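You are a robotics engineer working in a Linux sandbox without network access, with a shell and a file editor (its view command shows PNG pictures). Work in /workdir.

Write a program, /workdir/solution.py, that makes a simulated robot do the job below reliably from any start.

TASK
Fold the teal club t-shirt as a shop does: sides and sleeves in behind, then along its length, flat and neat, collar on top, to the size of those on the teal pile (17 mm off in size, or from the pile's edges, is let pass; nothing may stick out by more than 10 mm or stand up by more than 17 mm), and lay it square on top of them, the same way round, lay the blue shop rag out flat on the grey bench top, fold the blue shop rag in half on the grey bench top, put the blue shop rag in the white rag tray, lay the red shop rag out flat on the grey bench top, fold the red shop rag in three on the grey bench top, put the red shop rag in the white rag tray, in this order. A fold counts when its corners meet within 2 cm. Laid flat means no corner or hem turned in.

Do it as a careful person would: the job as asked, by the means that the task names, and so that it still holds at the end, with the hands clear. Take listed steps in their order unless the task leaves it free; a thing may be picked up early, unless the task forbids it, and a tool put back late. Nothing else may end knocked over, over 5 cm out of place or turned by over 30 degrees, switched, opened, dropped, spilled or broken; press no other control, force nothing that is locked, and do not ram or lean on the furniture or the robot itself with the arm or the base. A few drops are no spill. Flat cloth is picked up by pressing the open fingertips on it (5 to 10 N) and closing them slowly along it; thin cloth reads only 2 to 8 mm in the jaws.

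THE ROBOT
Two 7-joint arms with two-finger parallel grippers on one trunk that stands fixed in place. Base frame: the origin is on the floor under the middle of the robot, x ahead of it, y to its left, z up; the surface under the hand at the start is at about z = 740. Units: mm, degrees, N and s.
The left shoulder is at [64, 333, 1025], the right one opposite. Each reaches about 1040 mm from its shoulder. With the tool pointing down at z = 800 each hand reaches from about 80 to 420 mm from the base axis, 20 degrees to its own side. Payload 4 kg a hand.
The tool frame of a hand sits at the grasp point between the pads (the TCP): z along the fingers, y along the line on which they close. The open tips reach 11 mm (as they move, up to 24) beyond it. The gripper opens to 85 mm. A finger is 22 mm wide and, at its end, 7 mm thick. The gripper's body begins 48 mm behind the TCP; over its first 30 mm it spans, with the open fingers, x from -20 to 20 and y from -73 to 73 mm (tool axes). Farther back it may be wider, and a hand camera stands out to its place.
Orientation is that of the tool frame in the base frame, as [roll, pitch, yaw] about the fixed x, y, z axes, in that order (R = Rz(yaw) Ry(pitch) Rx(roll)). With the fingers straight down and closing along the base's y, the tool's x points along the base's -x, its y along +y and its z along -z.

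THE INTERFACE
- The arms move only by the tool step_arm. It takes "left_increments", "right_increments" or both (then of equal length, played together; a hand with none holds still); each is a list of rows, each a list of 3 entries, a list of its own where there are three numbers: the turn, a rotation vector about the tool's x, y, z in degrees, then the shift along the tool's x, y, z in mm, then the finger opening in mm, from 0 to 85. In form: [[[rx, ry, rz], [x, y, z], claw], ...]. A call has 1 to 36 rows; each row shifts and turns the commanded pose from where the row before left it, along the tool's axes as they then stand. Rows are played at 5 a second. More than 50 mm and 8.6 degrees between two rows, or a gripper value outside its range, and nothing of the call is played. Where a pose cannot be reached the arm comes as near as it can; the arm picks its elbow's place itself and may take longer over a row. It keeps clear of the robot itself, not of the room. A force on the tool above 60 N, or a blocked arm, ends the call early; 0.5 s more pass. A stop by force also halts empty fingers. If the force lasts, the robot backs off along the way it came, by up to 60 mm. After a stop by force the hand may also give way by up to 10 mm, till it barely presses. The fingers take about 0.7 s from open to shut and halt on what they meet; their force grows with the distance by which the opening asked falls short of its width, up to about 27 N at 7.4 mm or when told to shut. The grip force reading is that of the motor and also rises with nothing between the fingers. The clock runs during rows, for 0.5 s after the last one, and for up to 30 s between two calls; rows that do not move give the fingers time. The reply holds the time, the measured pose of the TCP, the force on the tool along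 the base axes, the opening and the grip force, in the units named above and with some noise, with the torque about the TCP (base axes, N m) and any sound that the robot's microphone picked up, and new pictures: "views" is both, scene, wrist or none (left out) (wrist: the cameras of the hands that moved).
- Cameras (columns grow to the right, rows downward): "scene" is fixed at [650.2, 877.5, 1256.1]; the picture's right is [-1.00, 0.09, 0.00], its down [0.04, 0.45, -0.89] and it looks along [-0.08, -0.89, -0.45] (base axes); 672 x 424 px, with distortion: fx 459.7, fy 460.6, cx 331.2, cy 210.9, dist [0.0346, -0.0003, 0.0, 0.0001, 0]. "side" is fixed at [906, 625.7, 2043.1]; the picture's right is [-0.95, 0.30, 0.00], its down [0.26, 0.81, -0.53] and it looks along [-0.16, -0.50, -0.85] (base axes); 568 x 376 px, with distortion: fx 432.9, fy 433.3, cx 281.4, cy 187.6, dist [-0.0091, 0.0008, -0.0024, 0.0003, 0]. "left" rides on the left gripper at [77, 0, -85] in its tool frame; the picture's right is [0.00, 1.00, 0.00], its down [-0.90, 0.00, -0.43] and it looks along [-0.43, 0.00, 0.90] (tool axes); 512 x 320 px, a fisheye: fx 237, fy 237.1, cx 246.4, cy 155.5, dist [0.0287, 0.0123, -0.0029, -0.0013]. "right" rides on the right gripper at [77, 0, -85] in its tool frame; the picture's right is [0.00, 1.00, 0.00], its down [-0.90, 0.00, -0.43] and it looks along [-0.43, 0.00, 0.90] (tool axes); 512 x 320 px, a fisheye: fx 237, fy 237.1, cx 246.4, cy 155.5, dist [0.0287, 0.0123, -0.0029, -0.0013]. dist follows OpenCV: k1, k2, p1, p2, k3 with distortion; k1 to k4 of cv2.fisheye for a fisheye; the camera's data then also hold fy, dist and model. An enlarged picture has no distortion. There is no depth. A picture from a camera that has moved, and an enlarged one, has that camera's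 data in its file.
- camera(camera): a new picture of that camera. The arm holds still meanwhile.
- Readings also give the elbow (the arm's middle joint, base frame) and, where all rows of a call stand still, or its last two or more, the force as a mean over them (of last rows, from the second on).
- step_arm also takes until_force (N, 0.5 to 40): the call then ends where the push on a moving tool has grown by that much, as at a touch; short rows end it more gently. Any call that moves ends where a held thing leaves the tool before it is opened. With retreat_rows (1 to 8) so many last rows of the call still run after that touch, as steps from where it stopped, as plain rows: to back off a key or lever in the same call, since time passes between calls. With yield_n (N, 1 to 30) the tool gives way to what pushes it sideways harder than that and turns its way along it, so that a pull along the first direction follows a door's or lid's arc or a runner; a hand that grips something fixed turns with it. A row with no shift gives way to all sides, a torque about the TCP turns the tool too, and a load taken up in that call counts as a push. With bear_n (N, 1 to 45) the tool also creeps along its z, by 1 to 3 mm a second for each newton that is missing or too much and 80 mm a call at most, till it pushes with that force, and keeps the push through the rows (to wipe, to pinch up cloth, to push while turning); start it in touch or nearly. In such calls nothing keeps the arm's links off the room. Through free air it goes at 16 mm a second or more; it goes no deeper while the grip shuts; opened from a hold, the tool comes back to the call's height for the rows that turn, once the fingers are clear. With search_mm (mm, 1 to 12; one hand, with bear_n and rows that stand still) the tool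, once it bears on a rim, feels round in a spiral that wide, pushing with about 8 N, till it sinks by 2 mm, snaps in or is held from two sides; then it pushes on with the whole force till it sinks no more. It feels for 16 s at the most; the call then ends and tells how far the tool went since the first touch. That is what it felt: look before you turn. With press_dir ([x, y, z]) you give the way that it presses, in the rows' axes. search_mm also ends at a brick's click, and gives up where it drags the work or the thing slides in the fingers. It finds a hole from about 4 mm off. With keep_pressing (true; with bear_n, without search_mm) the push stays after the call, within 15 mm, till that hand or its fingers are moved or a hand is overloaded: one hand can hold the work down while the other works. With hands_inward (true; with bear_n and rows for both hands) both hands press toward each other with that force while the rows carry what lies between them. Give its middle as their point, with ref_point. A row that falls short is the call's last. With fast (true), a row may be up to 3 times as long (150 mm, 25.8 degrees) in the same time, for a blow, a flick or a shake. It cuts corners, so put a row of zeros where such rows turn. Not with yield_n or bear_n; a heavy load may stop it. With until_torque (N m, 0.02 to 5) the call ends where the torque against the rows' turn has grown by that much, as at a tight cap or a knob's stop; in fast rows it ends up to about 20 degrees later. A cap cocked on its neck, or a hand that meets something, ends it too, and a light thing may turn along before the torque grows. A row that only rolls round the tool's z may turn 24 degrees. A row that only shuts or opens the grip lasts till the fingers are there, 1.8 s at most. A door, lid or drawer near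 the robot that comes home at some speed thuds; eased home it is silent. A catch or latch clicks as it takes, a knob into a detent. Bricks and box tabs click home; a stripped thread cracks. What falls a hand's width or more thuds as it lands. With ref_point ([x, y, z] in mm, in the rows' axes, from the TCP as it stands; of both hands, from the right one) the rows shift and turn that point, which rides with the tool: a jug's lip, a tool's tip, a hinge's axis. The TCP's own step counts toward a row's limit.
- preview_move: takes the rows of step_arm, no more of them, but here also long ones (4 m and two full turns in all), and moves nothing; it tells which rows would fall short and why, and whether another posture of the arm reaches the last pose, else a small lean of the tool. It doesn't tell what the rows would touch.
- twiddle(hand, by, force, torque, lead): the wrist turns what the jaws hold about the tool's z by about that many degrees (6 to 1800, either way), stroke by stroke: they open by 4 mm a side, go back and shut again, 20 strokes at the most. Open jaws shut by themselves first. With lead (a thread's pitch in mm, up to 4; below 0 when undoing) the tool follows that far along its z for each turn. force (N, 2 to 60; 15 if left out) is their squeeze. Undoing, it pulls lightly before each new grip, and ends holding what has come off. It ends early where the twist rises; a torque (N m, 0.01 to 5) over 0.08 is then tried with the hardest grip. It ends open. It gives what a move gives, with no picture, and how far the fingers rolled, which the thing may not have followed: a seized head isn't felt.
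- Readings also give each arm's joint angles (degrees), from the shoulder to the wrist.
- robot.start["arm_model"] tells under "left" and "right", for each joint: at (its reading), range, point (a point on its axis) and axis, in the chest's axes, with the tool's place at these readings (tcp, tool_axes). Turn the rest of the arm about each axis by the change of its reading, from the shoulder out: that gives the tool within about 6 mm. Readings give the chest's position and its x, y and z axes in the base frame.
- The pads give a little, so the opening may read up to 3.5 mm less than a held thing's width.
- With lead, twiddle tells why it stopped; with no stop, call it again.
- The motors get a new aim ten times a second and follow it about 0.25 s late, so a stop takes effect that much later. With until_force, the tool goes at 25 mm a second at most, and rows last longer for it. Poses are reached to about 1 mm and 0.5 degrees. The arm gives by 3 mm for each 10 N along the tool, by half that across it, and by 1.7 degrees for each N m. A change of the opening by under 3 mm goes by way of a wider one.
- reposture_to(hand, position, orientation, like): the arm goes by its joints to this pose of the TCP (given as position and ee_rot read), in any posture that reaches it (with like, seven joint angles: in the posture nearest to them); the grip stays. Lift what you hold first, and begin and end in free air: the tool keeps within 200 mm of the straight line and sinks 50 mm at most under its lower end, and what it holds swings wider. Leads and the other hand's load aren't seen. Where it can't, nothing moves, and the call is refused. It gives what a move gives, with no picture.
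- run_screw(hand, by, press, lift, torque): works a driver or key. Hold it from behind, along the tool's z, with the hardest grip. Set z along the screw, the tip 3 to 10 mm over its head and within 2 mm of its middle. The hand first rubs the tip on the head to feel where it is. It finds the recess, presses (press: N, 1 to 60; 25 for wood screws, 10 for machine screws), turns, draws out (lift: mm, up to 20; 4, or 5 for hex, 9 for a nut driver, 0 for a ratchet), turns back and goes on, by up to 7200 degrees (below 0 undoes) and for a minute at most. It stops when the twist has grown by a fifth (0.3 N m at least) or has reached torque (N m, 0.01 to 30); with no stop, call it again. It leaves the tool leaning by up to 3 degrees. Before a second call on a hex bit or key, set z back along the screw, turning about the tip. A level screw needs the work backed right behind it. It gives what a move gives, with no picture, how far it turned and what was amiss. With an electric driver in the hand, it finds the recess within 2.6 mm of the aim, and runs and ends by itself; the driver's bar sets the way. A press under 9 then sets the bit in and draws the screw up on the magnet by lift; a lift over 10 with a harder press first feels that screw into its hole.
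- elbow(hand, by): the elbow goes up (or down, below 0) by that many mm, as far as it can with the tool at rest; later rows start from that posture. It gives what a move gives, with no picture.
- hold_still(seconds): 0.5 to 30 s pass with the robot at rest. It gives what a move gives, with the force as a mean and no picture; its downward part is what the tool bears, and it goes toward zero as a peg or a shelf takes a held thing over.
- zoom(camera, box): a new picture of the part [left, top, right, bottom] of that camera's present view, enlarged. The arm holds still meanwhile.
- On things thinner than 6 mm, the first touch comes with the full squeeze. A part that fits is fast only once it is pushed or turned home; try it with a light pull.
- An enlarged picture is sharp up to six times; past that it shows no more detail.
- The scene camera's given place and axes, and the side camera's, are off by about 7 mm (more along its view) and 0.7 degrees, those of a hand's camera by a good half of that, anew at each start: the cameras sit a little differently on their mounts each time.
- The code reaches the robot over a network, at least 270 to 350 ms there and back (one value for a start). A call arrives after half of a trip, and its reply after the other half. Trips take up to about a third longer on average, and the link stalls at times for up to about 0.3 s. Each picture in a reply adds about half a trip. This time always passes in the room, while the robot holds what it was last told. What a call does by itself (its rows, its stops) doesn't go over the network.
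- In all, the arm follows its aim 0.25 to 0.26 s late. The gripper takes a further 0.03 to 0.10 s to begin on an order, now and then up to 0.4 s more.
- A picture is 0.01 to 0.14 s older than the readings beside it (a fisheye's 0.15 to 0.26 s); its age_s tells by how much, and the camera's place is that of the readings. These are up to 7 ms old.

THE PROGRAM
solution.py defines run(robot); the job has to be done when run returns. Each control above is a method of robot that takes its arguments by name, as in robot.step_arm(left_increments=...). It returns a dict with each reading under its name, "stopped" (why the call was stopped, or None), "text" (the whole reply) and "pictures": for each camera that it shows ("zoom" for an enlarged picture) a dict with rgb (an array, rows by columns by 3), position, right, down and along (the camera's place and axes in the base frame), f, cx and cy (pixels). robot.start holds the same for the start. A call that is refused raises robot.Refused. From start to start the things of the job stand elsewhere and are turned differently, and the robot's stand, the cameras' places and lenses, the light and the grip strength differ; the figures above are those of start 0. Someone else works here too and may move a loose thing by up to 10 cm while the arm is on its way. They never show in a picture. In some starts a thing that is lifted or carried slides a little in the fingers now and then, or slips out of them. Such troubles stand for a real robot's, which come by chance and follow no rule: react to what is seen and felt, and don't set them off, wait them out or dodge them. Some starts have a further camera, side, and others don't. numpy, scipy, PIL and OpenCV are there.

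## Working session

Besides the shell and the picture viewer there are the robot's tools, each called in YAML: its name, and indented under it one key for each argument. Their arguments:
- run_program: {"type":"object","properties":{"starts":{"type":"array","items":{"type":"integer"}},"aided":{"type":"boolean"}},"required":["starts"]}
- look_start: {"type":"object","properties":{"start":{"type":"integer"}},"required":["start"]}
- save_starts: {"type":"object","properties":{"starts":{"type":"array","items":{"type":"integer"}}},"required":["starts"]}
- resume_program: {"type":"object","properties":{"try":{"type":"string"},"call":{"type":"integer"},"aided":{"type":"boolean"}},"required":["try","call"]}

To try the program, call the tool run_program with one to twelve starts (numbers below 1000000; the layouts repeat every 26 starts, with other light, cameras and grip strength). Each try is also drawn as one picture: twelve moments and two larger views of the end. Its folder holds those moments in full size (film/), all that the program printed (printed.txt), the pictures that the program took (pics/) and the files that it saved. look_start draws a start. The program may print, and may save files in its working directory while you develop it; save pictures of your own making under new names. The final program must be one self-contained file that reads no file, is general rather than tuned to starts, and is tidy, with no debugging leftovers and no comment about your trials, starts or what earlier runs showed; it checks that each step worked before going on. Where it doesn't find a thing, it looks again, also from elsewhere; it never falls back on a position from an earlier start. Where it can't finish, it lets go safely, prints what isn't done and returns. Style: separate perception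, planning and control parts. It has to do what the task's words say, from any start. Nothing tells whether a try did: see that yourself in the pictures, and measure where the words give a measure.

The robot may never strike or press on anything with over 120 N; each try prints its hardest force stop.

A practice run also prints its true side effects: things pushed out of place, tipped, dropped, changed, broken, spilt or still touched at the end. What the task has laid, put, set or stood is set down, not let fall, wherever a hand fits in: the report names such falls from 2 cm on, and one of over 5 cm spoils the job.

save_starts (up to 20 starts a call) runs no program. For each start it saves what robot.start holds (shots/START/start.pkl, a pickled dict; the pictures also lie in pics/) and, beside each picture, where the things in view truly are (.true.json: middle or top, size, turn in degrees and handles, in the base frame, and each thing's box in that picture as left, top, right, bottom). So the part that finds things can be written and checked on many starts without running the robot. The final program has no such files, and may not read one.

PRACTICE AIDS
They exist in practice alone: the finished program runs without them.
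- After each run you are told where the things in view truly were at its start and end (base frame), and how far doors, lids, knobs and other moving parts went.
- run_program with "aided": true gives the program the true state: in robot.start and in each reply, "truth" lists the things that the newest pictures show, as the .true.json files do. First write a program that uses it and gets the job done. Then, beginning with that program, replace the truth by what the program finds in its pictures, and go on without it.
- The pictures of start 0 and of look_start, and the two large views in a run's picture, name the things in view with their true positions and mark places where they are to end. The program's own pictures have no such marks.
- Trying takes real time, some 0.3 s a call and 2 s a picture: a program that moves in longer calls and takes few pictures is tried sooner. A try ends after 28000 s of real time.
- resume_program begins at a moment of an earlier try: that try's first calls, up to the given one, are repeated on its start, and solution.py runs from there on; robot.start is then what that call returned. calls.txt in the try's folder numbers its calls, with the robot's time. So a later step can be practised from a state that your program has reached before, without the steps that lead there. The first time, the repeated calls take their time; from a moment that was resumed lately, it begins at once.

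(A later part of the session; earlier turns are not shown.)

```bash
cd /workdir; cat src/e_see.py src/f_fit.py
```

```text
# ======================================================================================
# Perception: things on the bench
# ======================================================================================

class Box:
    """A rectangle on the bench: its middle, the way its length points, its length and width."""

    def __init__(self, centre, axis, size):
        self.centre, self.axis, self.size = np.array(centre, float), unit(axis), np.array(size, float)

    @classmethod
    def around(cls, points, hint):
        """The least rectangle round the points, with the axis that lies nearest to hint."""
        centre, size, angle = cv2.minAreaRect(np.asarray(points, np.float32))
        quarters = round(wrap(heading(hint) - angle) / 90)
        return cls(centre, direction(angle + 90 * quarters), size[::-1] if quarters % 2 else size)

    def at(self, along, across):
        return self.centre + along * self.axis + across * left_of(self.axis)

    def local(self, places):
        return (np.asarray(places) - self.centre) @ np.array([self.axis, left_of(self.axis)]).T

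    def outline(self, margin=0.0):
        half = self.size / 2 + margin
        return np.array([self.at(*(half * signs)) for signs in ((1, 1), (1, -1), (-1, -1), (-1, 1))])

    def distance(self, places):
        return np.linalg.norm(np.maximum(np.abs(self.local(places)) - self.size / 2, 0), axis=-1)


class Sight:
    """Pictures merged into one top view of colours, measured against the bench's colour."""

    def __init__(self, grid, z, views):
        self.grid, self.z = grid, z
        self.colours = np.zeros(grid.shape + (3,), np.float32)
        self.merit = np.zeros(grid.shape)
        self.slant = np.zeros(grid.shape + (2,))
        for view in views:
            self.add(view)

    def add(self, view):
        image, seen = view.top(self.grid, self.z)
        colours = log_colours(image, 1.0 / self.grid.cell + 0.2) - (0, *view.bench_colour)
        bare = seen & (np.abs(colours[..., 1:]) < 0.05).all(-1)
        colours[..., 0] -= np.median(colours[..., 0][bare]) if bare.any() else 4.7
        height = view.place[2] - self.z
        slant = (view.place[:2] - self.grid.places()) / height
        merit = seen * view.focal[0] / height / (1 + (slant ** 2).sum(-1))
        better = merit > self.merit
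        self.colours[better], self.merit[better], self.slant[better] = colours[better], merit[better], slant[better]

    def taken_by(self, box, top):
        """Where the pictures show a box of this height."""
        places = self.grid.places()
        return (box.distance(places) < 14) | (box.distance(places + self.slant * (top - self.z)) < 6)

    def tint(self, name):
        bright, red, blue = np.moveaxis(self.colours, -1, 0)
        return (self.merit > 0) & {
            "teal": (red < -0.22) & (blue < -0.6 * red) & (blue > -0.2),
            "blue": (blue > 0.2) & (red < 0) & (blue > -0.9 * red),
            "red": (red > 0.42) & (blue > -0.2) & (blue < 0.04),
            "pink": (red > 0.13) & (red < 0.65) & (blue > 0.035) & (blue < 0.2),
            "bench": (np.abs(red) < 0.045) & (np.abs(blue) < 0.1)}[name]

    def cloths(self, colour, least, without=False):
        """The patches of this colour, with their prints, of at least so many square mm; largest first."""
        mask = self.tint(colour)
        if colour == "teal":
            near = ndimage.distance_transform_edt(~mask) * self.grid.cell < 22
            printed = self.tint("pink") | ((self.colours[..., 0] > 0.4) & ndimage.binary_erosion(
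                near, iterations=round(22 / self.grid.cell)))
            mask |= near & printed
        mask = ndimage.binary_opening(ndimage.binary_closing(mask) & ~np.asarray(without))
        labels, count = ndimage.label(mask)
        found = [ndimage.binary_fill_holes(labels == 1 + i) for i, size in enumerate(np.bincount(labels.ravel())[1:])
                 if size * self.grid.cell ** 2 > least / 2]
        return sorted((m for m in found if self.area(m) > least), key=self.area, reverse=True)

    def area(self, mask):
        return mask.sum() * self.grid.cell ** 2

    def cut_off(self, mask):
        """The places at which a patch runs out of what was seen."""
        unseen = ndimage.binary_dilation(self.merit == 0, iterations=3, border_value=1)
        return self.grid.points(mask & unseen)


def bench_colour(view):
    image, seen = view.top(Grid((250, -400), (750, 400), 4.0), BENCH)
    tints = log_colours(image)[seen][:, 1:]
    usual = np.median(tints, axis=0)
    return np.median(tints[(np.abs(tints - usual) < 0.08).all(-1)], axis=0)


def bench_end(sight, side):
    """The first edge, going out to one side, that runs straight along the whole bench."""
    grid = sight.grid
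    places = grid.places()
    things = sight.tint("teal") | sight.tint("blue") | sight.tint("red") | (sight.merit == 0)
    band = (places[..., 0] > 220) & ~ndimage.binary_dilation(things, iterations=6)
    steps = ndimage.gaussian_filter(sight.colours, (2, 1, 0), (0, 1, 0)) * (1, 4, 4)
    columns = np.flatnonzero((band.sum(0) * grid.cell > 150) & (side * places[0, :, 1] > 400))[::-side]
    strength = np.array([length(np.median(steps[band[:, c], c], axis=0)) for c in columns])
    first = np.flatnonzero(strength > 0.35 * strength.max())[0]
    return places[0, columns[first + strength[first:first + 3].argmax()], 1]


def find_pile(sight, near=None):
    """The top shirt of the pile, its axis pointing to the collar; None if it isn't in view."""
    pink = sight.tint("pink")
    best, found = 0.0, None
    for mask in sight.cloths("teal", 20000):
        points, flower = sight.grid.points(mask), sight.grid.points(mask & pink)
        if sight.area(mask & pink) < 1200:
            continue
        box = Box.around(points, points.mean(0) - flower.mean(0))
        filled = sight.area(mask) / box.size.prod()
        if filled > best and (near is None or length(box.centre - near) < 160):
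            best, found = filled, box
    return found


def find_tray(sight, wall):
    """The tray's rim, in a top view at the rim's height; wall is where that view leaves the bench."""
    grid = sight.grid
    bright, red, _ = np.moveaxis(sight.colours, -1, 0)
    places = grid.places()
    known = (sight.merit > 0) & (places[..., 0] > 200) & (places[..., 1] > wall)
    known &= ~ndimage.binary_dilation(sight.tint("red") | sight.tint("blue") | sight.tint("teal"), iterations=3)
    white = known * (np.clip(red / 0.08, 0, 1) + np.clip(bright / 0.3, 0, 1) - 0.9).astype(np.float32)
    slopes = [known * ndimage.gaussian_filter(bright, 1.5 / grid.cell, order) / grid.cell for order in ((1, 0), (0, 1))]
    stamp = Grid((-210, -210), (210, 210), grid.cell)
    tries = []
    for angle in range(0, 180, 4):
        shape = stamp.fill(Box((0, 0), direction(angle), TRAY_SIZE).outline()).astype(np.float32)
        score = cv2.filter2D(white, -1, shape / shape.sum(), borderType=cv2.BORDER_CONSTANT)
        tries.append((score.max(), *grid.place(np.unravel_index(score.argmax(), score.shape)), angle))
    score, *rough = max(tries)
    if score < 0.1:
        return None

    def edge(guess):
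        box = Box(guess[:2], direction(guess[2]), TRAY_SIZE)
        corners, total = box.outline(), 0.0
        for a, b in zip(corners, np.roll(corners, 1, 0)):
            along, out = np.linspace(a, b, 40), unit((a + b) / 2 - box.centre)
            total += np.clip(out[0] * grid.read(slopes[0], along) + out[1] * grid.read(slopes[1], along),
                             -0.02, 0.05).mean()
        return total

    for steps in ((4, 4, 1.5), (1, 1, 0.4)):
        rough = max((rough + np.multiply(k, steps) for k in itertools.product(range(-3, 4), repeat=3)), key=edge)
    return Box(rough[:2], direction(rough[2]), TRAY_SIZE)


# ======================================================================================
# Perception: how a cloth lies
# ======================================================================================
# A pattern is a cloth's outline when it lies flat. The shirt's points are (down from
# the collar, across from the middle); a rag's are measured from its middle.

SHIRT_HALF = [(14, 0), (11, 28), (0, 51), (9, 60), (45, 138), (110, 249), (189, 194), (163, 153), (178, 158), (431, 157)]
SHIRT = np.array(SHIRT_HALF + [(down, -across) for down, across in SHIRT_HALF[:0:-1]], float)
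RAG_SIDE = 272.0
RAG = RAG_SIDE / 2 * np.array([(1, 1), (1, -1), (-1, -1), (-1, 1)], float)


def rotated(points, degrees):
    axis = direction(degrees)
    return np.asarray(points, float) @ np.array([axis, left_of(axis)])


class Lie:
    """A pattern on the bench; with a crease (bearing, offset), what lies beyond that line is folded over."""

    def __init__(self, pattern, x, y, angle, *crease):
        self.pattern, self.origin, self.angle = pattern, np.array([x, y], float), angle
        self.normal, self.offset = (direction(crease[0]), crease[1]) if crease else (np.zeros(2), 1e4)
        self.creased = bool(crease)
        self.score = 0.0

    def spread(self, points):
        return self.origin + rotated(points, self.angle)

    def beyond(self, places):
        return (places - self.origin) @ self.normal - self.offset

    def mirror(self, places):
        return places - 2 * self.beyond(places)[..., None] * self.normal

    def over(self, point):
        return self.beyond(self.spread(point)) > 0

    def at(self, point):
        place = self.spread(point)
        return self.mirror(place) if self.over(point) else place

    def way(self, point, vector):
        """The direction on the bench that a direction of the pattern takes at a point."""
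        return unit(self.at(np.add(point, unit(vector))) - self.at(point))

    def clearance(self, point):
        """How far a point keeps from the other layer."""
        if not self.creased:
            return 1e3
        twin = self.mirror(self.spread(point))
        return -cv2.pointPolygonTest(self.spread(self.pattern).astype(np.float32), tuple(twin), True)

    def shadow(self, grid):
        outline = self.spread(self.pattern)
        if not self.creased:
            return grid.fill(outline)
        kept = Box(self.origin + self.normal * (self.offset - 400), self.normal, (800, 1600))
        return (grid.fill(outline) | grid.fill(self.mirror(outline))) & grid.fill(kept.outline())


class Shape:
    """A cloth's outline as seen from above."""

    def __init__(self, sight, mask):
        self.sight, self.grid, self.mask = sight, sight.grid, mask
        self.points = self.grid.points(mask)
        self.centre = self.points.mean(0)
        self.area = sight.area(mask)
        self.printed = sight.area(mask & sight.tint("pink")) > 150
        depth = ndimage.distance_transform_edt(mask) - ndimage.distance_transform_edt(~mask)
        self.depth = (depth - 0.5 * np.sign(depth)) * self.grid.cell
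        cells = max(cv2.findContours(mask.astype(np.uint8), cv2.RETR_EXTERNAL, cv2.CHAIN_APPROX_NONE)[0], key=len)
        rim = self.grid.place(cells[:, 0, ::-1])
        way = np.concatenate([[0], np.cumsum(np.linalg.norm(np.diff(rim, axis=0), axis=1))])
        self.rim = np.stack([np.interp(np.arange(0, way[-1], 2.0), way, rim[:, i]) for i in range(2)], -1)

    def inside(self, places):
        """How far places lie within the outline."""
        return self.grid.read(self.depth, np.reshape(places, (-1, 2))).reshape(np.shape(places)[:-1])

    def outward(self, place, radius=30.0):
        near = self.points[np.linalg.norm(self.points - place, axis=1) < radius]
        return unit(place - near.mean(0)) if len(near) else unit(place - self.centre)

    def tip(self, place, outward, radius):
        """The point near a place that stands out farthest in a direction."""
        gaps = np.linalg.norm(self.rim - place, axis=1)
        near = self.rim[gaps <= max(radius, gaps.min())]
        return near[(near @ outward).argmax()]

    def edge(self, place, outward, reach):
        """Where the outline crosses a line through a place."""
        line = place + np.arange(reach, -reach, -1.0)[:, None] * outward
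        within = np.flatnonzero(self.inside(line) > 0)
        return line[within[0]] if len(within) else self.tip(place, outward, 0)

    def corners(self, widest=130.0):
        """The outline's corners, each with its angle."""
        before, after = np.roll(self.rim, 14, 0) - self.rim, np.roll(self.rim, -14, 0) - self.rim
        cosines = (before * after).sum(1) / np.maximum(np.linalg.norm(before, axis=1) * np.linalg.norm(after, axis=1), 1)
        angles = np.where(self.inside(self.rim + (before + after) / 4) > 0, np.degrees(np.arccos(cosines.clip(-1, 1))), 180)
        sharpest = (angles == ndimage.minimum_filter1d(angles, 21, mode="wrap")) & (angles < widest)
        return list(zip(self.rim[sharpest], angles[sharpest]))

    def side_end(self, corner, sense):
        """Where the outline, followed from a corner one way round, stops being straight."""
        start = np.linalg.norm(self.rim - corner, axis=1).argmin()
        ahead = self.rim[(start + sense * np.arange(3, 160)) % len(self.rim)]
        count = 8
        while count < len(ahead) - 1 and np.abs((ahead[:count] - ahead[0]) @ left_of(unit(ahead[count] - ahead[0]))).max() < 6:
            count += 1
        return ahead[count - 4]

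    def box(self, hint):
        """The rectangle along which most of the outline runs, with the axis that lies nearest to hint."""
        box = Box.around(self.rim, hint)
        for _ in range(2):
            shares, sides, slopes = np.linspace(-0.35, 0.35, 15), [], []
            for quarter in range(4):
                out = direction(heading(box.axis) + 90 * quarter)
                half, along = box.size[quarter % 2] / 2, shares * box.size[1 - quarter % 2]
                reach = [(self.edge(box.centre + half * out + s * left_of(out), out, 45) - box.centre) @ out for s in along]
                sides.append(np.median(reach))
                slopes.append(np.polyfit(along, reach, 1)[0])
            turn = -math.degrees(np.average(slopes, weights=box.size[[1, 0, 1, 0]] ** 2))
            box = Box(box.at((sides[0] - sides[2]) / 2, (sides[1] - sides[3]) / 2), rotated(box.axis, turn),
                      (sides[0] + sides[2], sides[1] + sides[3]))
        return box

    def straight_sides(self):
        """Bearings and places of the longest straight sides of the convex hull."""
        hull = cv2.approxPolyDP(cv2.convexHull(self.rim.astype(np.float32)), 9, True)[:, 0].astype(float)
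        sides = sorted(zip(hull, np.roll(hull, 1, 0)), key=lambda side: -length(side[0] - side[1]))[:4]
        normals = [left_of(unit(a - b)) for a, b in sides]
        return [(heading(n * np.sign(n @ (a - self.centre))), (a + b) / 2) for n, (a, b) in zip(normals, sides)]

    def refit(self, pattern, *guesses, count=1):
        """The lie that covers this outline best, found from the best few of these guesses."""
        grid = Grid.around(self.rim, 60, 3.0)
        mask = self.inside(grid.places()) > 0

        def misfit(values):
            shadow = Lie(pattern, *values).shadow(grid)
            return -np.count_nonzero(shadow & mask) / np.count_nonzero(shadow | mask)

        tries = []
        for guess in sorted(guesses, key=misfit)[:count]:
            steps = np.diag([10.0, 10.0, 4.0, 4.0, 10.0][:len(guess)])
            tries.append(minimize(misfit, guess, method="Nelder-Mead", options={
                "initial_simplex": np.vstack([guess, guess + steps]), "xatol": 0.4, "fatol": 1e-3}))
        best = min(tries, key=lambda result: result.fun)
        lie = Lie(pattern, *best.x)
        lie.score = -best.fun
        return lie

    def fit(self, pattern):
        """The pattern laid flat and the pattern with one crease that cover this outline best."""
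        angles = range(0, 90 if pattern is RAG else 360, 8)
        stamp = Grid.around([(0, 0)], np.linalg.norm(pattern, axis=1).max() + 8, 8.0)
        stamps = [stamp.fill(rotated(pattern, angle)).astype(np.float32) for angle in angles]
        middle = np.argwhere(stamps[0]).mean(0)
        flat = [np.array([*(self.centre - rotated(stamp.place(middle), angle)), angle]) for angle in angles]
        creased = []
        wide = Grid.around(self.centre, 600, 8.0)
        for bearing, place in self.straight_sides():
            normal = direction(bearing)
            places = wide.places()
            places -= 2 * np.maximum((places - place) @ normal, 0)[..., None] * normal
            unfolded = (self.inside(places) > 0).astype(np.float32)
            for angle, shape in zip(angles, stamps):
                cover = cv2.filter2D(unfolded, -1, shape, borderType=cv2.BORDER_CONSTANT)
                origin = wide.place(np.unravel_index(cover.argmax(), cover.shape))
                creased.append(np.array([*origin, angle, bearing, (place - origin) @ normal]))
        return self.refit(pattern, *flat, count=3), self.refit(pattern, *creased, count=8)
```

```bash
cd /workdir; cat src/g_plan.py
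```

```text
# ======================================================================================
# Planning
# ======================================================================================

class Room:
    """What the arms and the cloths have to keep clear of."""

    NEAR, FAR, STAND_TOP = 200.0, 990.0, 900.0

    def __init__(self):
        self.right, self.left = -490.0, 500.0
        self.pile = self.tray = None
        self.cloths = {}

    def arm_gap(self, balls):
        """How far rows of balls keep from the walls, the robot's stand, the bench and what stands on it."""
        x, y, z = np.moveaxis(balls, -1, 0)
        under = z - BALL_RADII * (np.arange(len(BALL_RADII)) < len(BALL_RADII) - 1)
        gaps = [y - BALL_RADII - self.right - 12, self.FAR - x - BALL_RADII, under[..., :-1] - BENCH - 4,
                np.maximum(x - self.NEAR + 15, z - self.STAND_TOP) - BALL_RADII]
        if self.pile:
            gaps.append(np.maximum(self.pile.distance(balls[..., :2]) - BALL_RADII - 12, under - PILE_TOP - 3))
        if self.tray:
            off_rim = np.abs((np.abs(self.tray.local(balls[..., :2])) - self.tray.size / 2 + 2).max(-1))
            gaps.append(np.maximum(off_rim - BALL_RADII, under - TRAY_RIM - 6))
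        return min(gap.min() for gap in gaps)

    def space(self, cloth):
        """A function that tells how far places lie from the bench's edges and from the other things."""
        grid = Grid((100, -760), (1100, 860), 8.0)
        places = grid.places()
        x, y = np.moveaxis(places, -1, 0)
        free = (x > self.NEAR) & (x < self.FAR) & (y > self.right) & (y < self.left)
        for box in (self.pile, self.tray):
            free &= box.distance(places) > 0
        for other, shape in self.cloths.items():
            if other != cloth:
                free &= shape.inside(places) < 0
        field = grid.cell * (ndimage.distance_transform_edt(free) - ndimage.distance_transform_edt(~free))
        return lambda spots: grid.read(field, spots)

    def placings(self, cloth, footprint, bearings, bother):
        """Places and bearings for a footprint (points along and across the bearing); the best first.

        bother(places, bearing) adds what else speaks against them.
        """
        space = self.space(cloth)
        places = Grid((220, -500), (900, 700), 20.0).places().reshape(-1, 2)
        found = []
        for bearing in bearings:
            crowding = np.maximum(28 - space(places[:, None] + rotated(footprint, bearing)), 0)
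            costs = 4 * crowding.max(1) + 8 * crowding.mean(1) + bother(places, bearing)
            found += [(costs[i], bearing, places[i]) for i in np.argsort(costs)[:40]]
        given = []
        for cost, bearing, place in sorted(found, key=lambda entry: entry[0]):
            if not any(abs(wrap(bearing - b)) < 20 and length(place - p) < 50 for b, p in given):
                given.append((bearing, place))
                yield place, bearing


class Grip:
    """Where to pinch cloth: at a place on its outline, from which outward leads away from it."""

    def __init__(self, edge, outward, closings=(0, 30, -30), floor=BENCH, opening=None, depth=None):
        self.edge, self.outward, self.floor = np.asarray(edge, float), unit(outward), floor
        self.closings, self.opening, self.depth = closings, opening or V['w'], depth or V['depth']

    def spot(self, closing):
        """The middle of the fingers when they close at this angle to the outward direction."""
        across = abs(math.cos(math.radians(closing)))
        return self.edge - self.outward * (across * (self.depth - self.opening / 2) + (1 - across) * V['inset'])

    @property
    def held(self):
        """Where the cloth that will leave the shut fingers lies now."""
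        return self.edge - self.outward * (self.depth - V['slip'])


class Stop:
    """A moment of a move: where the fingertips are, and by how much the cloth has turned since the pinch."""

    def __init__(self, places, heights, turn=0.0, pace=45.0, lean=None):
        self.places = np.reshape(places, (-1, 2))
        self.heights = np.broadcast_to(heights, len(self.places))
        self.turn, self.pace, self.lean = turn, pace, lean


class Hold:
    """One hand's way of taking a grip and carrying it."""

    HOVER = 9.0

    def __init__(self, hand, arm, grip, index, spot, yaw, tilt, lean):
        self.hand, self.arm, self.grip, self.index, self.lean = hand, arm, grip, index, lean
        height = grip.floor + self.HOVER + 11 * abs(math.sin(math.radians(tilt)))
        self.pinch = tool_at((*spot, height), yaw, tilt * direction(yaw), fingertips(grip.opening))
        self.traced, self.postures, self.posture = {}, {}, None

    def pose(self, stop):
        place, yaw = stop.places[self.index], self.pinch[3] + stop.turn
        lean = self.lean if stop.lean is None else self.lean + stop.lean[self.index]
        pose = self.arm.posed((*place, stop.heights[self.index]), yaw, lean, fingertips())
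        return shifted(pose, up=np.abs(tool_axes(pose)[2, :2]) @ (11, 8))

    def way(self, stops):
        return [shifted(self.pinch, up=12)] + [self.pose(stop) for stop in stops]

    def balls(self, room, stops, counts, swivel):
        """The arm's balls along the move, or None if it can't be made."""
        if swivel not in self.traced:
            self.traced[swivel] = None
            joints = self.postures[swivel] = self.arm.natural(self.pinch, swivel)
            if joints is not None and room.arm_gap(self.arm.balls(joints)) > 0:
                keys = [self.pinch] + self.way(stops)
                poses = [a + (b - a) * k / n for a, b, n in zip(keys, keys[1:], counts) for k in range(1, n + 1)]
                traced = self.arm.trace(joints, poses)
                if traced and room.arm_gap(traced[1]) > 0:
                    self.traced[swivel] = traced[1]
        return self.traced[swivel]


def hold_choices(hand, arm, grip, index, stops):
    """The ways in which a hand may take a grip, each with a cost and the elbow's swivel."""
    choices = []
    for rank, closing in enumerate(grip.closings):
        spot = grip.spot(closing)
        for yaw in arm.yaws(spot, heading(grip.outward) + closing - 90):
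            twist = max(abs(yaw + stop.turn - arm.mid_yaw(stop.places[index])) for stop in stops)
            for tilt in (0, 15, -15, 30, -30, 45, -45):
                leans = [np.zeros(2), np.array([0, -25 * SIDE[hand]]), np.array([0, -45 * SIDE[hand]])]
                for k, lean in enumerate(leans + [tilt * direction(yaw)] * (abs(tilt) > 20)):
                    hold = Hold(hand, arm, grip, index, spot, yaw, tilt, lean)
                    if twist < 185 and 250 < arm.upright(hold.pinch)[4] < arm.upper + arm.fore - 14:
                        cost = 14 * rank + 0.5 * abs(tilt) + 0.5 * length(lean) + 0.25 * max(twist - 90, 0)
                        choices += [(cost + 0.6 * abs(swivel), hold, swivel) for swivel in (0, 45, -45)]
    return sorted(choices, key=lambda choice: choice[0])


def plan_holds(arms, room, grips, stops, effort=60):
    """The holds with which the hands can take these grips through these stops, or None."""
    tips = [np.array([(*grip.edge, grip.floor) for grip in grips])] * 2
    tips += [np.column_stack([stop.places, stop.heights]) for stop in stops]
    turns = np.abs(np.diff([0, 0] + [stop.turn for stop in stops]))
    counts = [1 + int(max(np.linalg.norm(b - a, axis=1).max() / 70, turn / 20))
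              for a, b, turn in zip(tips, tips[1:], turns)]
    teams = []
    for hands in itertools.permutations(HANDS, len(grips)):
        stretch = sum(max(max(length(t[i] - arms[h].shoulder) for t in tips) - 650, 0) for i, h in enumerate(hands))
        choices = [hold_choices(h, arms[h], grips[i], i, stops) for i, h in enumerate(hands)]
        crossed = max(max(SIDE[hands[0]] * (t[-1, 1] - t[0, 1]) for t in tips), 0)
        if stretch < 620 and crossed < 130:
            teams += [(0.1 * stretch + 0.2 * crossed + sum(c[0] for c in team), team)
                      for team in itertools.product(*(c[:110] for c in choices))]
    for _, team in sorted(teams, key=lambda entry: entry[0]):
        balls = []
        for _, hold, swivel in team:
            effort -= swivel not in hold.traced
            balls.append(hold.balls(room, stops, counts, swivel))
            if balls[-1] is None:
                break
        else:
            if len(team) == 1 or arms_apart(*balls) > 0:
                for _, hold, swivel in team:
                    hold.posture = hold.postures[swivel]
                return [hold for _, hold, _ in team]
        if effort < 0:
            break
    return None


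def hang_stops(grips, centre, hang, above, turn):
    """Stops that lift held cloth till it hangs free and bring the grips above these places."""
    spots = np.array([grip.edge for grip in grips])
    middle, goal = spots.mean(0), above.mean(0)
    start = middle + np.clip(0.6 * (centre - middle), -120, 120)
    start += (np.clip(start, (380, -250), (640, 330)) - start) * 0.6
    stops = [Stop(spots, grips[0].floor + 45), Stop(spots - middle + start, BENCH + hang + 40)]
    steps = 1 + int(abs(turn) / 40)
    for k in range(1, steps + 1):
        share = k / steps
        apart = rotated(spots - middle, share * turn) * (1 - share) + rotated(above - goal, (share - 1) * turn) * share
        stops.append(Stop(start + (goal - start) * share + apart, BENCH + hang + 40 - 20 * share, share * turn))
    return stops


def lay_stops(ends, bearing, run, floor, turn):
    """Stops that draw hanging cloth out on a surface, toward a bearing, till the grips are at the ends."""
    way = direction(bearing)
    lean = np.tile(-V['lean'] * way, (len(ends), 1))
    last = min(70.0, 0.3 * run)
    return [Stop(ends - last * way, floor + 0.45 * last, turn, lean=lean),
            Stop(ends, floor + V['low'], turn, pace=25, lean=lean)]


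def fold_stops(grips, goals, floor):
    """Stops that turn the held flap over, so that the edge at each grip comes to lie at its goal."""
    held = np.array([grip.held for grip in grips])
    inward = unit(np.mean(goals, axis=0) - held.mean(0))
    runs = np.array([goal - inward * length(grip.held - grip.edge) for grip, goal in zip(grips, goals)]) - held
    flaps = np.linalg.norm(runs, axis=1) / 2
    lean = np.tile(-V['flean'] * inward, (len(grips), 1))
    arc = ((0.15, 0.42, 0), (0.5, 0.8, 0), (0.78, 0.66, 0.5), (0.94, 0.33, 1), (1.0, 0.0, 1))
    return [Stop(held + along * runs, floor + V['low'] + up * flaps, pace=25, lean=share * lean) for along, up, share in arc]


def transfer_stops(grips, packet, goal, flip, floor):
    """Stops that lift a folded cloth by the edge that its box's axis points to, and lay it into the box goal.

    That edge ends up where the axis of goal points to; with flip, the other face comes up.
    """
    turn = wrap(heading(goal.axis) - heading(packet.axis) + 180 * flip)
    held = np.array([grip.held for grip in grips])
    middle = held.mean(0)
    ahead = packet.local(middle)[0]
    hang = ahead + packet.size[0] / 2
    high = max(floor, PILE_TOP) + hang + 40
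    start, end = middle - 0.8 * hang * packet.axis, goal.at(ahead, 0)
    above = end - goal.axis * (hang + V['drag3'])
    stops = [Stop(held - back * hang * packet.axis, grips[0].floor + 10 + up * hang, pace=25)
             for back, up in ((0.15, 0.3), (0.5, 0.72), (0.8, 1.05))]
    for share in np.linspace(0, 1, 2 + int(abs(turn) / 30)):
        stops.append(Stop(start + (above - start) * share + rotated(held - middle, share * turn), high, share * turn, pace=25))
    apart = rotated(held - middle, turn)
    lean = np.tile(-V['tlean'] * goal.axis, (len(grips), 1))
    stops.append(Stop(above + apart, floor + hang + 14, turn, pace=8))
    stops += [Stop(end + apart - goal.axis * (back * hang + drag * V['drag3']), floor + V['tlow'] + up * hang, turn, pace=15,
                   lean=share * lean)
              for back, drag, up, share in ((0.85, 1, 0.9, 0), (0.55, 0.6, 0.66, 0.5), (0.2, 0.2, 0.3, 1), (0, 0, 0, 1))]
    return stops


def camera_poses(arms, sample, outline):
    """Hands and poses from which a hand's camera sees most of an outline; the best first."""
    middle = (outline.min(0) + outline.max(0)) / 2
    found = []
    for hand, height, ahead, turn in itertools.product(HANDS, (400, 490, 580), (-70, -20, 30, 80), (0, 90)):
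        yaw = 180 - turn * SIDE[hand]
        place = np.clip(middle + ahead * direction(yaw + 180), (330, -380), (760, 640))
        pose = arms[hand].posed((*place, BENCH + height), yaw, -10 * direction(yaw), CAMERA_ON_TOOL)
        seen = sample.from_pose(pose).sees(outline, BENCH).mean()
        found.append((600 * (1 - seen) + 0.12 * height + 0.15 * length(place - middle) + 0.25 * turn
                      + 0.5 * length(pose[4:]) + 0.1 * max(-SIDE[hand] * place[1], -60), hand, pose))
    return [(hand, pose) for _, hand, pose in sorted(found, key=lambda entry: entry[0])]
```

```bash
cd /workdir; cat src/h_ctl.py src/i_eyes.py
```

```text
# ======================================================================================
# Control
# ======================================================================================

class Slip(Trouble):
    """The fingers did not get the cloth, or lost it."""


class Body:
    """Moves the arms along poses, after checking the way against the joints and the room."""

    CALL_ROWS = 36
    CLEAR = BENCH + 150

    def __init__(self, robot, room):
        self.robot, self.room = robot, room
        chest = np.array(robot.start["chest position"], float)
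        self.arms = {h: Arm(robot.start["arm_model"][h], chest) for h in HANDS}
        self.reply = dict(robot.start)
        self.opening = {h: min(85.0, self.width(h)) for h in HANDS}

    def note(self, reply):
        self.reply.update(reply)
        return reply

    def joints(self, hand):
        return np.array(self.reply[hand + "_joint angles"], float)

    def pose(self, hand):
        return self.arms[hand].pose_of(np.array(self.reply[hand + "_position"], float),
                                       self.reply[hand + "_ee_rot"], self.joints(hand))

    def tip(self, hand):
        pose = self.pose(hand)
        return pose[:3] + tool_axes(pose) @ fingertips(self.width(hand))

    def width(self, hand):
        return float(self.reply[hand + "_width"])

    def picture(self, hand):
        return self.note(self.robot.camera(camera=hand))["pictures"][hand]

    def enlarged(self, hand, box):
        return self.note(self.robot.zoom(camera=hand, box=[int(v) for v in box]))["pictures"]["zoom"]

    def passable(self, ways):
        """Whether these ways can be gone; an arm that is too near to something may not come nearer."""
        now = {h: self.arms[h].balls(self.joints(h))[None] for h in HANDS}
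        balls = dict(now)
        for hand, rows in in_step({h: self.pose(h) for h in ways}, ways, 55).items():
            traced = self.arms[hand].trace(self.joints(hand), rows)
            if traced is None or self.room.arm_gap(traced[1]) < min(0, self.room.arm_gap(now[hand])) - 4:
                return False
            balls[hand] = traced[1]
        return arms_apart(*balls.values()) > min(0, arms_apart(*now.values())) - 4

    def swing_gap(self, steps):
        """The least gap that is left when the arms go by their joints, one after the other, to these postures."""
        joints, gaps = {h: self.joints(h) for h in HANDS}, [0.0]
        for hand, _, posture in steps:
            balls, other = self.arms[hand].sweep(joints[hand], posture), self.arms[OTHER[hand]].balls(joints[OTHER[hand]])
            gaps += [self.room.arm_gap(balls) - min(0, self.room.arm_gap(balls[0])), balls[:, -1, 2].min() - BENCH - 85,
                     arms_apart(balls, other) - min(0, arms_apart(balls[0], other))]
            joints[hand] = posture
        return min(gaps)

    def swing(self, targets):
        """Brings the arms by their joints to poses and postures, if need be by way of their resting places."""
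        rests = {h: (h, self.rest(h), self.posture(h, self.rest(h))) for h in HANDS}
        ends = {h: (h, *targets[h]) for h in HANDS}
        plans = [[rests[h] for h in first] + [ends[h] for h in order]
                 for count in range(3) for first in itertools.permutations(HANDS, count) for order in (HANDS, HANDS[::-1])]
        for steps in plans:
            if self.swing_gap(steps) < -6:
                continue
            try:
                for hand, pose, posture in steps:
                    if np.abs(posture - self.joints(hand)).max() > 3:
                        angles = Rotation.from_matrix(tool_axes(pose)).as_euler("xyz", degrees=True)
                        self.note(self.robot.reposture_to(hand=hand, position=pose[:3].tolist(),
                                                          orientation=angles.tolist(), like=posture.tolist()))
            except self.robot.Refused:
                continue
            if all(length(self.pose(h)[:3] - targets[h][0][:3]) < 20 for h in HANDS):
                return True
        return False

    def posture(self, hand, pose):
        """Joint angles for a pose that keep the arm clear of the room."""
        arm = self.arms[hand]
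        for swivel in (0, 35, -35, 70, -70):
            joints = arm.natural(pose, swivel)
            if joints is not None and self.room.arm_gap(arm.balls(joints)) > 0:
                return joints
        raise NoWay("the arm finds no posture there")

    def play(self, rows, openings=None, **options):
        """Plays rows of poses; openings gives a hand one opening, or one for each row. Tells why it stopped early."""
        count = len(next(iter(rows.values())))
        claws = {h: np.broadcast_to((openings or {}).get(h, self.opening[h]), count) for h in rows}
        for first in range(0, count, self.CALL_ROWS):
            calls = {}
            for h in rows:
                last, steps = self.pose(h) if first == 0 else rows[h][first - 1], []
                for pose, claw in list(zip(rows[h], claws[h]))[first:first + self.CALL_ROWS]:
                    axes = tool_axes(last)
                    turn = np.degrees(turn_vector(axes.T @ tool_axes(pose)))
                    steps.append([turn.round(3).tolist(), (axes.T @ (pose[:3] - last[:3])).round(3).tolist(),
                                  round(float(claw), 2)])
                    last = pose
                calls[h + "_increments"] = steps
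                self.opening[h] = steps[-1][2]
            stopped = self.note(self.robot.step_arm(**calls, **options))["stopped"]
            if stopped:
                return stopped
        return None

    def follow(self, ways, pace=45.0, openings=None, **options):
        """Goes through the poses on straight lines."""
        return self.play(in_step({h: self.pose(h) for h in ways}, ways, pace), openings, **options)

    def go(self, ways, pace=45.0, openings=None):
        """Follows ways, and checks that their end was reached."""
        stopped = self.follow(ways, pace, openings)
        if stopped or any(length(self.pose(h)[:3] - ways[h][-1][:3]) > 12 for h in ways):
            raise Trouble(stopped or "an arm fell short")

    def above(self, hand, pose):
        """A pose over this one, clear of everything on the bench."""
        return pose if pose[2] >= self.CLEAR else self.arms[hand].posed((*pose[:2], self.CLEAR), pose[3], pose[4:])

    def aside(self, hand, pose, by):
        """A pose drawn back toward the hand's resting place."""
        way = self.rest(hand)[:2] - pose[:2]
        return shifted(pose, unit(way) * min(by, length(way)))

    def rest(self, hand, yaw=None):
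        """The hand's resting place, turned as nearly to a yaw as is easy."""
        place = (390.0, max(SIDE[hand] * 400.0, self.room.right + 150), 1080.0)
        middle = self.arms[hand].mid_yaw(place)
        return self.arms[hand].posed(place, middle if yaw is None else np.clip(yaw, middle - 90, middle + 90))

    def travel(self, goals, openings, then=None, postures=None):
        """Brings the empty hands to goals, in postures from which they can go on through then.

        postures are known to allow that. A hand without a goal goes out of the way.
        """
        goals = {h: goals[h] if h in goals else self.rest(h, self.pose(h)[3]) for h in HANDS}
        highs = {h: self.above(h, goals[h]) for h in HANDS}
        rises = {h: [self.above(h, self.pose(h))] for h in HANDS}
        steps = len(next(iter(then.values()))) if then else 0
        onward = {h: [goals[h]] + (then or {}).get(h, [goals[h]] * steps) for h in HANDS}
        if self.passable({h: rises[h] + [highs[h]] + onward[h] for h in HANDS}):
            self.go({h: rises[h] + [highs[h], goals[h]] for h in HANDS}, openings=openings)
            return
        if any(self.pose(h)[2] < self.CLEAR - 5 for h in HANDS):
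            self.follow(rises)
            parting = {h: [self.aside(h, self.pose(h), 130)] for h in HANDS}
            if arms_apart(*(self.arms[h].balls(self.joints(h)) for h in HANDS)) < 60 and self.passable(parting):
                self.follow(parting)
        wanted = {h: (postures or {}).get(h) for h in HANDS}
        for spreads in sorted(itertools.product((0, 130, 260, 390), repeat=2), key=sum):
            targets, balls = {}, []
            for hand, spread in zip(HANDS, spreads):
                known, start = wanted[hand], goals[hand]
                if known is None:
                    known, start = self.posture(hand, highs[hand]), highs[hand]
                wait = self.aside(hand, highs[hand], spread)
                traced = self.arms[hand].trace(known, [*np.linspace(start, highs[hand], 4), *np.linspace(highs[hand], wait, 6)])
                if traced and self.room.arm_gap(traced[1]) > -6:
                    targets[hand] = wait, traced[0]
                    balls.append(traced[1])
            if len(targets) == 2 and arms_apart(*balls) > -8 and self.swing(targets):
                self.go({h: [highs[h], goals[h]] for h in HANDS}, openings=openings)
                return
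        raise NoWay("the hands cannot get there")


class Fingers:
    """Pinches cloth, carries it and lets it go."""

    PRESS = 7.0
    EMPTY = 0.6

    def __init__(self, body):
        self.body = body

    @staticmethod
    def ways(holds, stops):
        return {hold.hand: [hold.pose(stop) for stop in stops] for hold in holds}

    def pinch(self, holds, stops):
        """Takes the grips, in postures that allow the stops to come."""
        body = self.body
        body.travel({hold.hand: hold.pinch for hold in holds}, {hold.hand: hold.grip.opening for hold in holds},
                    {hold.hand: hold.way(stops) for hold in holds}, {hold.hand: hold.posture for hold in holds})
        hook('hover', holds)
        shares = np.array([1, 1, 1, 1, 0.8, 0.6, 0.4, 0.2, 0, 0])
        for _ in range(3):
            rows = {hold.hand: [shifted(body.pose(hold.hand), (0.3 * (k % 2), 0), -min(k + 1, 2) * 2.5 * (len(shares) > 6))
                                for k in range(len(shares))] for hold in holds}
            openings = {hold.hand: shares * min(hold.grip.opening, body.width(hold.hand)) for hold in holds}
            if not body.play(rows, openings, bear_n=self.PRESS):
                break
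            shares = shares[-6:]
        hook('pinched', holds)
        self.check(holds)

    def check(self, holds):
        if any(self.body.width(hold.hand) < self.EMPTY for hold in holds):
            raise Slip("the fingers are empty")

    def carry(self, holds, stops, first=False):
        body = self.body
        ways, paces = self.ways(holds, stops), [stop.pace for stop in stops]
        if first:
            ways, paces = {h: [shifted(body.pose(h), up=16)] + way for h, way in ways.items()}, [16] + paces
        try:
            body.go(ways, paces)
        finally:
            self.check(holds)

    def stretch(self, holds, most):
        """Draws the hands apart till the cloth is taut, and tells how far apart they then are."""
        body = self.body
        a, b = (body.tip(hold.hand)[:2] for hold in holds)
        apart = unit(a - b) * max(most - length(a - b), 10) / 2
        body.follow({hold.hand: [shifted(body.pose(hold.hand), sign * apart)] for hold, sign in zip(holds, (1, -1))},
                    pace=5, until_force=V['taut'])
        self.check(holds)
        a, b = (body.tip(hold.hand)[:2] for hold in holds)
        return length(a - b)

    def let_go(self, holds, outward):
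        """Opens the fingers and strokes the edge of the cloth outward as they leave it."""
        body = self.body
        hook('laid', holds)
        rows, openings = {}, {}
        for hold, way in zip(holds, outward):
            pose = body.pose(hold.hand)
            path = [(0, 0)] * 2 + [(V['wipe'] * k / 3, V['rise'] * k / 3) for k in (1, 2, 3)] * (V['wipe'] > 0)
            path += [(V['wipe'], V['rise'] + 15), (V['wipe'], V['rise'] + 55)]
            rows[hold.hand] = [shifted(pose, out * way, up) for out, up in path]
            openings[hold.hand] = V['wrel']
        body.play(rows, openings)
        hook('released', holds)

    def put_down(self):
        """Lowers whatever the hands still hold to the bench and opens them."""
        body = self.body
        for hand in HANDS:
            if body.opening[hand] < 1 and body.width(hand) > self.EMPTY:
                tip = body.tip(hand)
                room = body.room
                floor = PILE_TOP if min(box.distance(tip[:2]) for box in (room.pile, room.tray)) < 70 else BENCH
                if tip[2] > floor + 45:
                    way = {hand: [body.arms[hand].posed((*tip[:2], floor + 35), body.pose(hand)[3], point=fingertips())]}
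                    if body.passable(way):
                        body.follow(way)
        shut = [h for h in HANDS if body.opening[h] < 1]
        if shut:
            body.play({h: [shifted(body.pose(h), up=up) for up in (0, 0, 15, 45)] for h in shut}, dict.fromkeys(shut, 34))


class Eyes:
    """Takes the hands' cameras to where they are needed and keeps the room up to date."""

    WHOLE = Grid((170, -760), (1010, 860), 3.0)
    SEARCH = [Box(centre, (1, 0), (380, 520)).outline()
              for centre in itertools.product((430, 760), (0, 400, -350))]

    def __init__(self, body):
        self.body, self.room = body, body.room
        self.mounts, self.colours, self.sample = {}, {}, None

    def view(self, hand, picture):
        return View(picture, self.mounts[hand], self.colours[hand])

    def survey(self):
        """Looks over the bench, calibrates the cameras and finds everything."""
        body, room, shots = self.body, self.room, []
        for x, ys, height, turn in ((480, (460, -330), 540, 0), (620, (290, -290), 480, 80), (660, (200, -200), 270, -50)):
            yaws = {h: 180 - turn * SIDE[h] for h in HANDS}
            body.travel({h: body.arms[h].posed((x, y, BENCH + height), yaws[h], -10 * direction(yaws[h]), CAMERA_ON_TOOL)
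                         for h, y in zip(HANDS, ys)}, dict.fromkeys(HANDS, 85))
            shots += [(h, body.picture(h)) for h in HANDS]
            room.right = bench_end(Sight(self.WHOLE, BENCH, [View(shots[1][1], bench_colour=bench_colour(View(shots[1][1])))]), -1) + 15
        self.mounts = calibrate(shots)
        self.colours = {h: bench_colour(View(picture)) for h, picture in shots[2:4]}
        views = [self.view(*shot) for shot in shots]
        self.sample = views[0]
        room.left = bench_end(Sight(self.WHOLE, BENCH, views[:1]), 1)
        room.right = bench_end(Sight(self.WHOLE, BENCH, views[1:2]), -1)
        self.note_pile(views[0])
        self.note_tray(views[1])
        if not room.pile:
            self.search("pile", self.note_pile)
        if not room.tray:
            self.search("tray", self.note_tray)
        sight = Sight(self.WHOLE, BENCH + 3, views[:4])
        for cloth in CLOTHS:
            mask = self.patch(sight, cloth)
            if mask is not None:
                room.cloths[cloth] = Shape(sight, mask)

    def glance(self, outline):
        """A view of as much of an outline as can be seen at once, and the hand that has it."""
        for hand, pose in camera_poses(self.body.arms, self.sample, outline)[:6]:
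            try:
                self.body.travel({hand: pose}, dict.fromkeys(HANDS, 85))
            except Trouble:
                continue
            return hand, self.view(hand, self.body.picture(hand))
        raise Trouble("no camera can be brought there")

    def closer(self, hand, view, outline, z):
        """An enlarged view of an outline."""
        spots = view.project(outline, z)
        size = np.array(view.rgb.shape[1::-1]) - 1
        box = [*np.clip(spots.min(0) - 10, 0, size - 40), *np.clip(spots.max(0) + 10, 40, size)]
        return self.view(hand, self.body.enlarged(hand, box))

    def search(self, name, note, first=()):
        for outline in [*first, *self.SEARCH]:
            hand, view = self.glance(outline)
            if note(view):
                return hand, view
        raise Trouble(f"the {name} is not to be found")

    def note_pile(self, view):
        known = self.room.pile
        found = find_pile(Sight(self.WHOLE, PILE_TOP, [view]), known.centre if known else None)
        if found and view.sees(found.outline(5), PILE_TOP).all() and np.abs(found.size - PILE_SIZE).max() < 22:
            self.room.pile = found
            return True
        return False

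    def note_tray(self, view):
        wall = view.meet(view.rays((400.0, self.room.right), BENCH), TRAY_RIM)[1]
        found = find_tray(Sight(self.WHOLE, TRAY_RIM, [view]), wall)
        if found and view.sees(found.outline(), TRAY_RIM).sum() >= 3:
            self.room.tray = found
            return True
        return False

    def pile(self):
        hand, view = self.search("pile", self.note_pile, [self.room.pile.outline(50)] * 2)
        box = self.room.pile
        close = self.closer(hand, view, box.outline(20), PILE_TOP)
        self.room.pile = find_pile(Sight(Grid.around(box.outline(), 40, 1.0), PILE_TOP, [view, close])) or box
        return self.room.pile

    def tray(self):
        self.search("tray", self.note_tray, [self.room.tray.outline(30)] * 2)
        return self.room.tray

    def patch(self, sight, cloth, with_pile=False):
        places = sight.grid.places()
        without = (places[..., 1] > self.room.left + 60) | (places[..., 1] < self.room.right - 30)
        if cloth == "teal" and not with_pile:
            without |= sight.taken_by(self.room.pile, PILE_TOP)
        found = sight.cloths(cloth, 4000, without)
        return found[0] if found else None

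    def look(self, cloth, expected=None, z=BENCH + 3, with_pile=False):
        """The shape of a cloth, from as many views as it takes to see all of it."""
        if expected is None and cloth in self.room.cloths:
            expected = self.room.cloths[cloth].rim
        areas = list(self.SEARCH) if expected is None else [Box.around(expected, (1, 0)).outline(25), *self.SEARCH]
        views, outline = [], None
        for _ in range(len(areas) + 2):
            if outline is None and not areas:
                break
            hand, view = self.glance(areas.pop(0) if outline is None else outline)
            views.append(view)
            sight = Sight(self.WHOLE, z, views)
            mask = self.patch(sight, cloth, with_pile)
            if mask is None:
                continue
            cut, points = sight.cut_off(mask), sight.grid.points(mask)
            if len(cut) and len(views) < 4:
                outline = Box.around(cut, (1, 0)).outline(70)
                continue
            views.append(self.closer(hand, view, points, z))
            sight = Sight(Grid.around(points, 70, 1.0), z, views)
            mask = self.patch(sight, cloth, with_pile)
            if mask is not None:
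                self.room.cloths[cloth] = Shape(sight, mask)
                hook('look', cloth, self.room.cloths[cloth], views)
                return self.room.cloths[cloth]
        raise Trouble(f"the {CLOTHS[cloth]} is not to be found")
```

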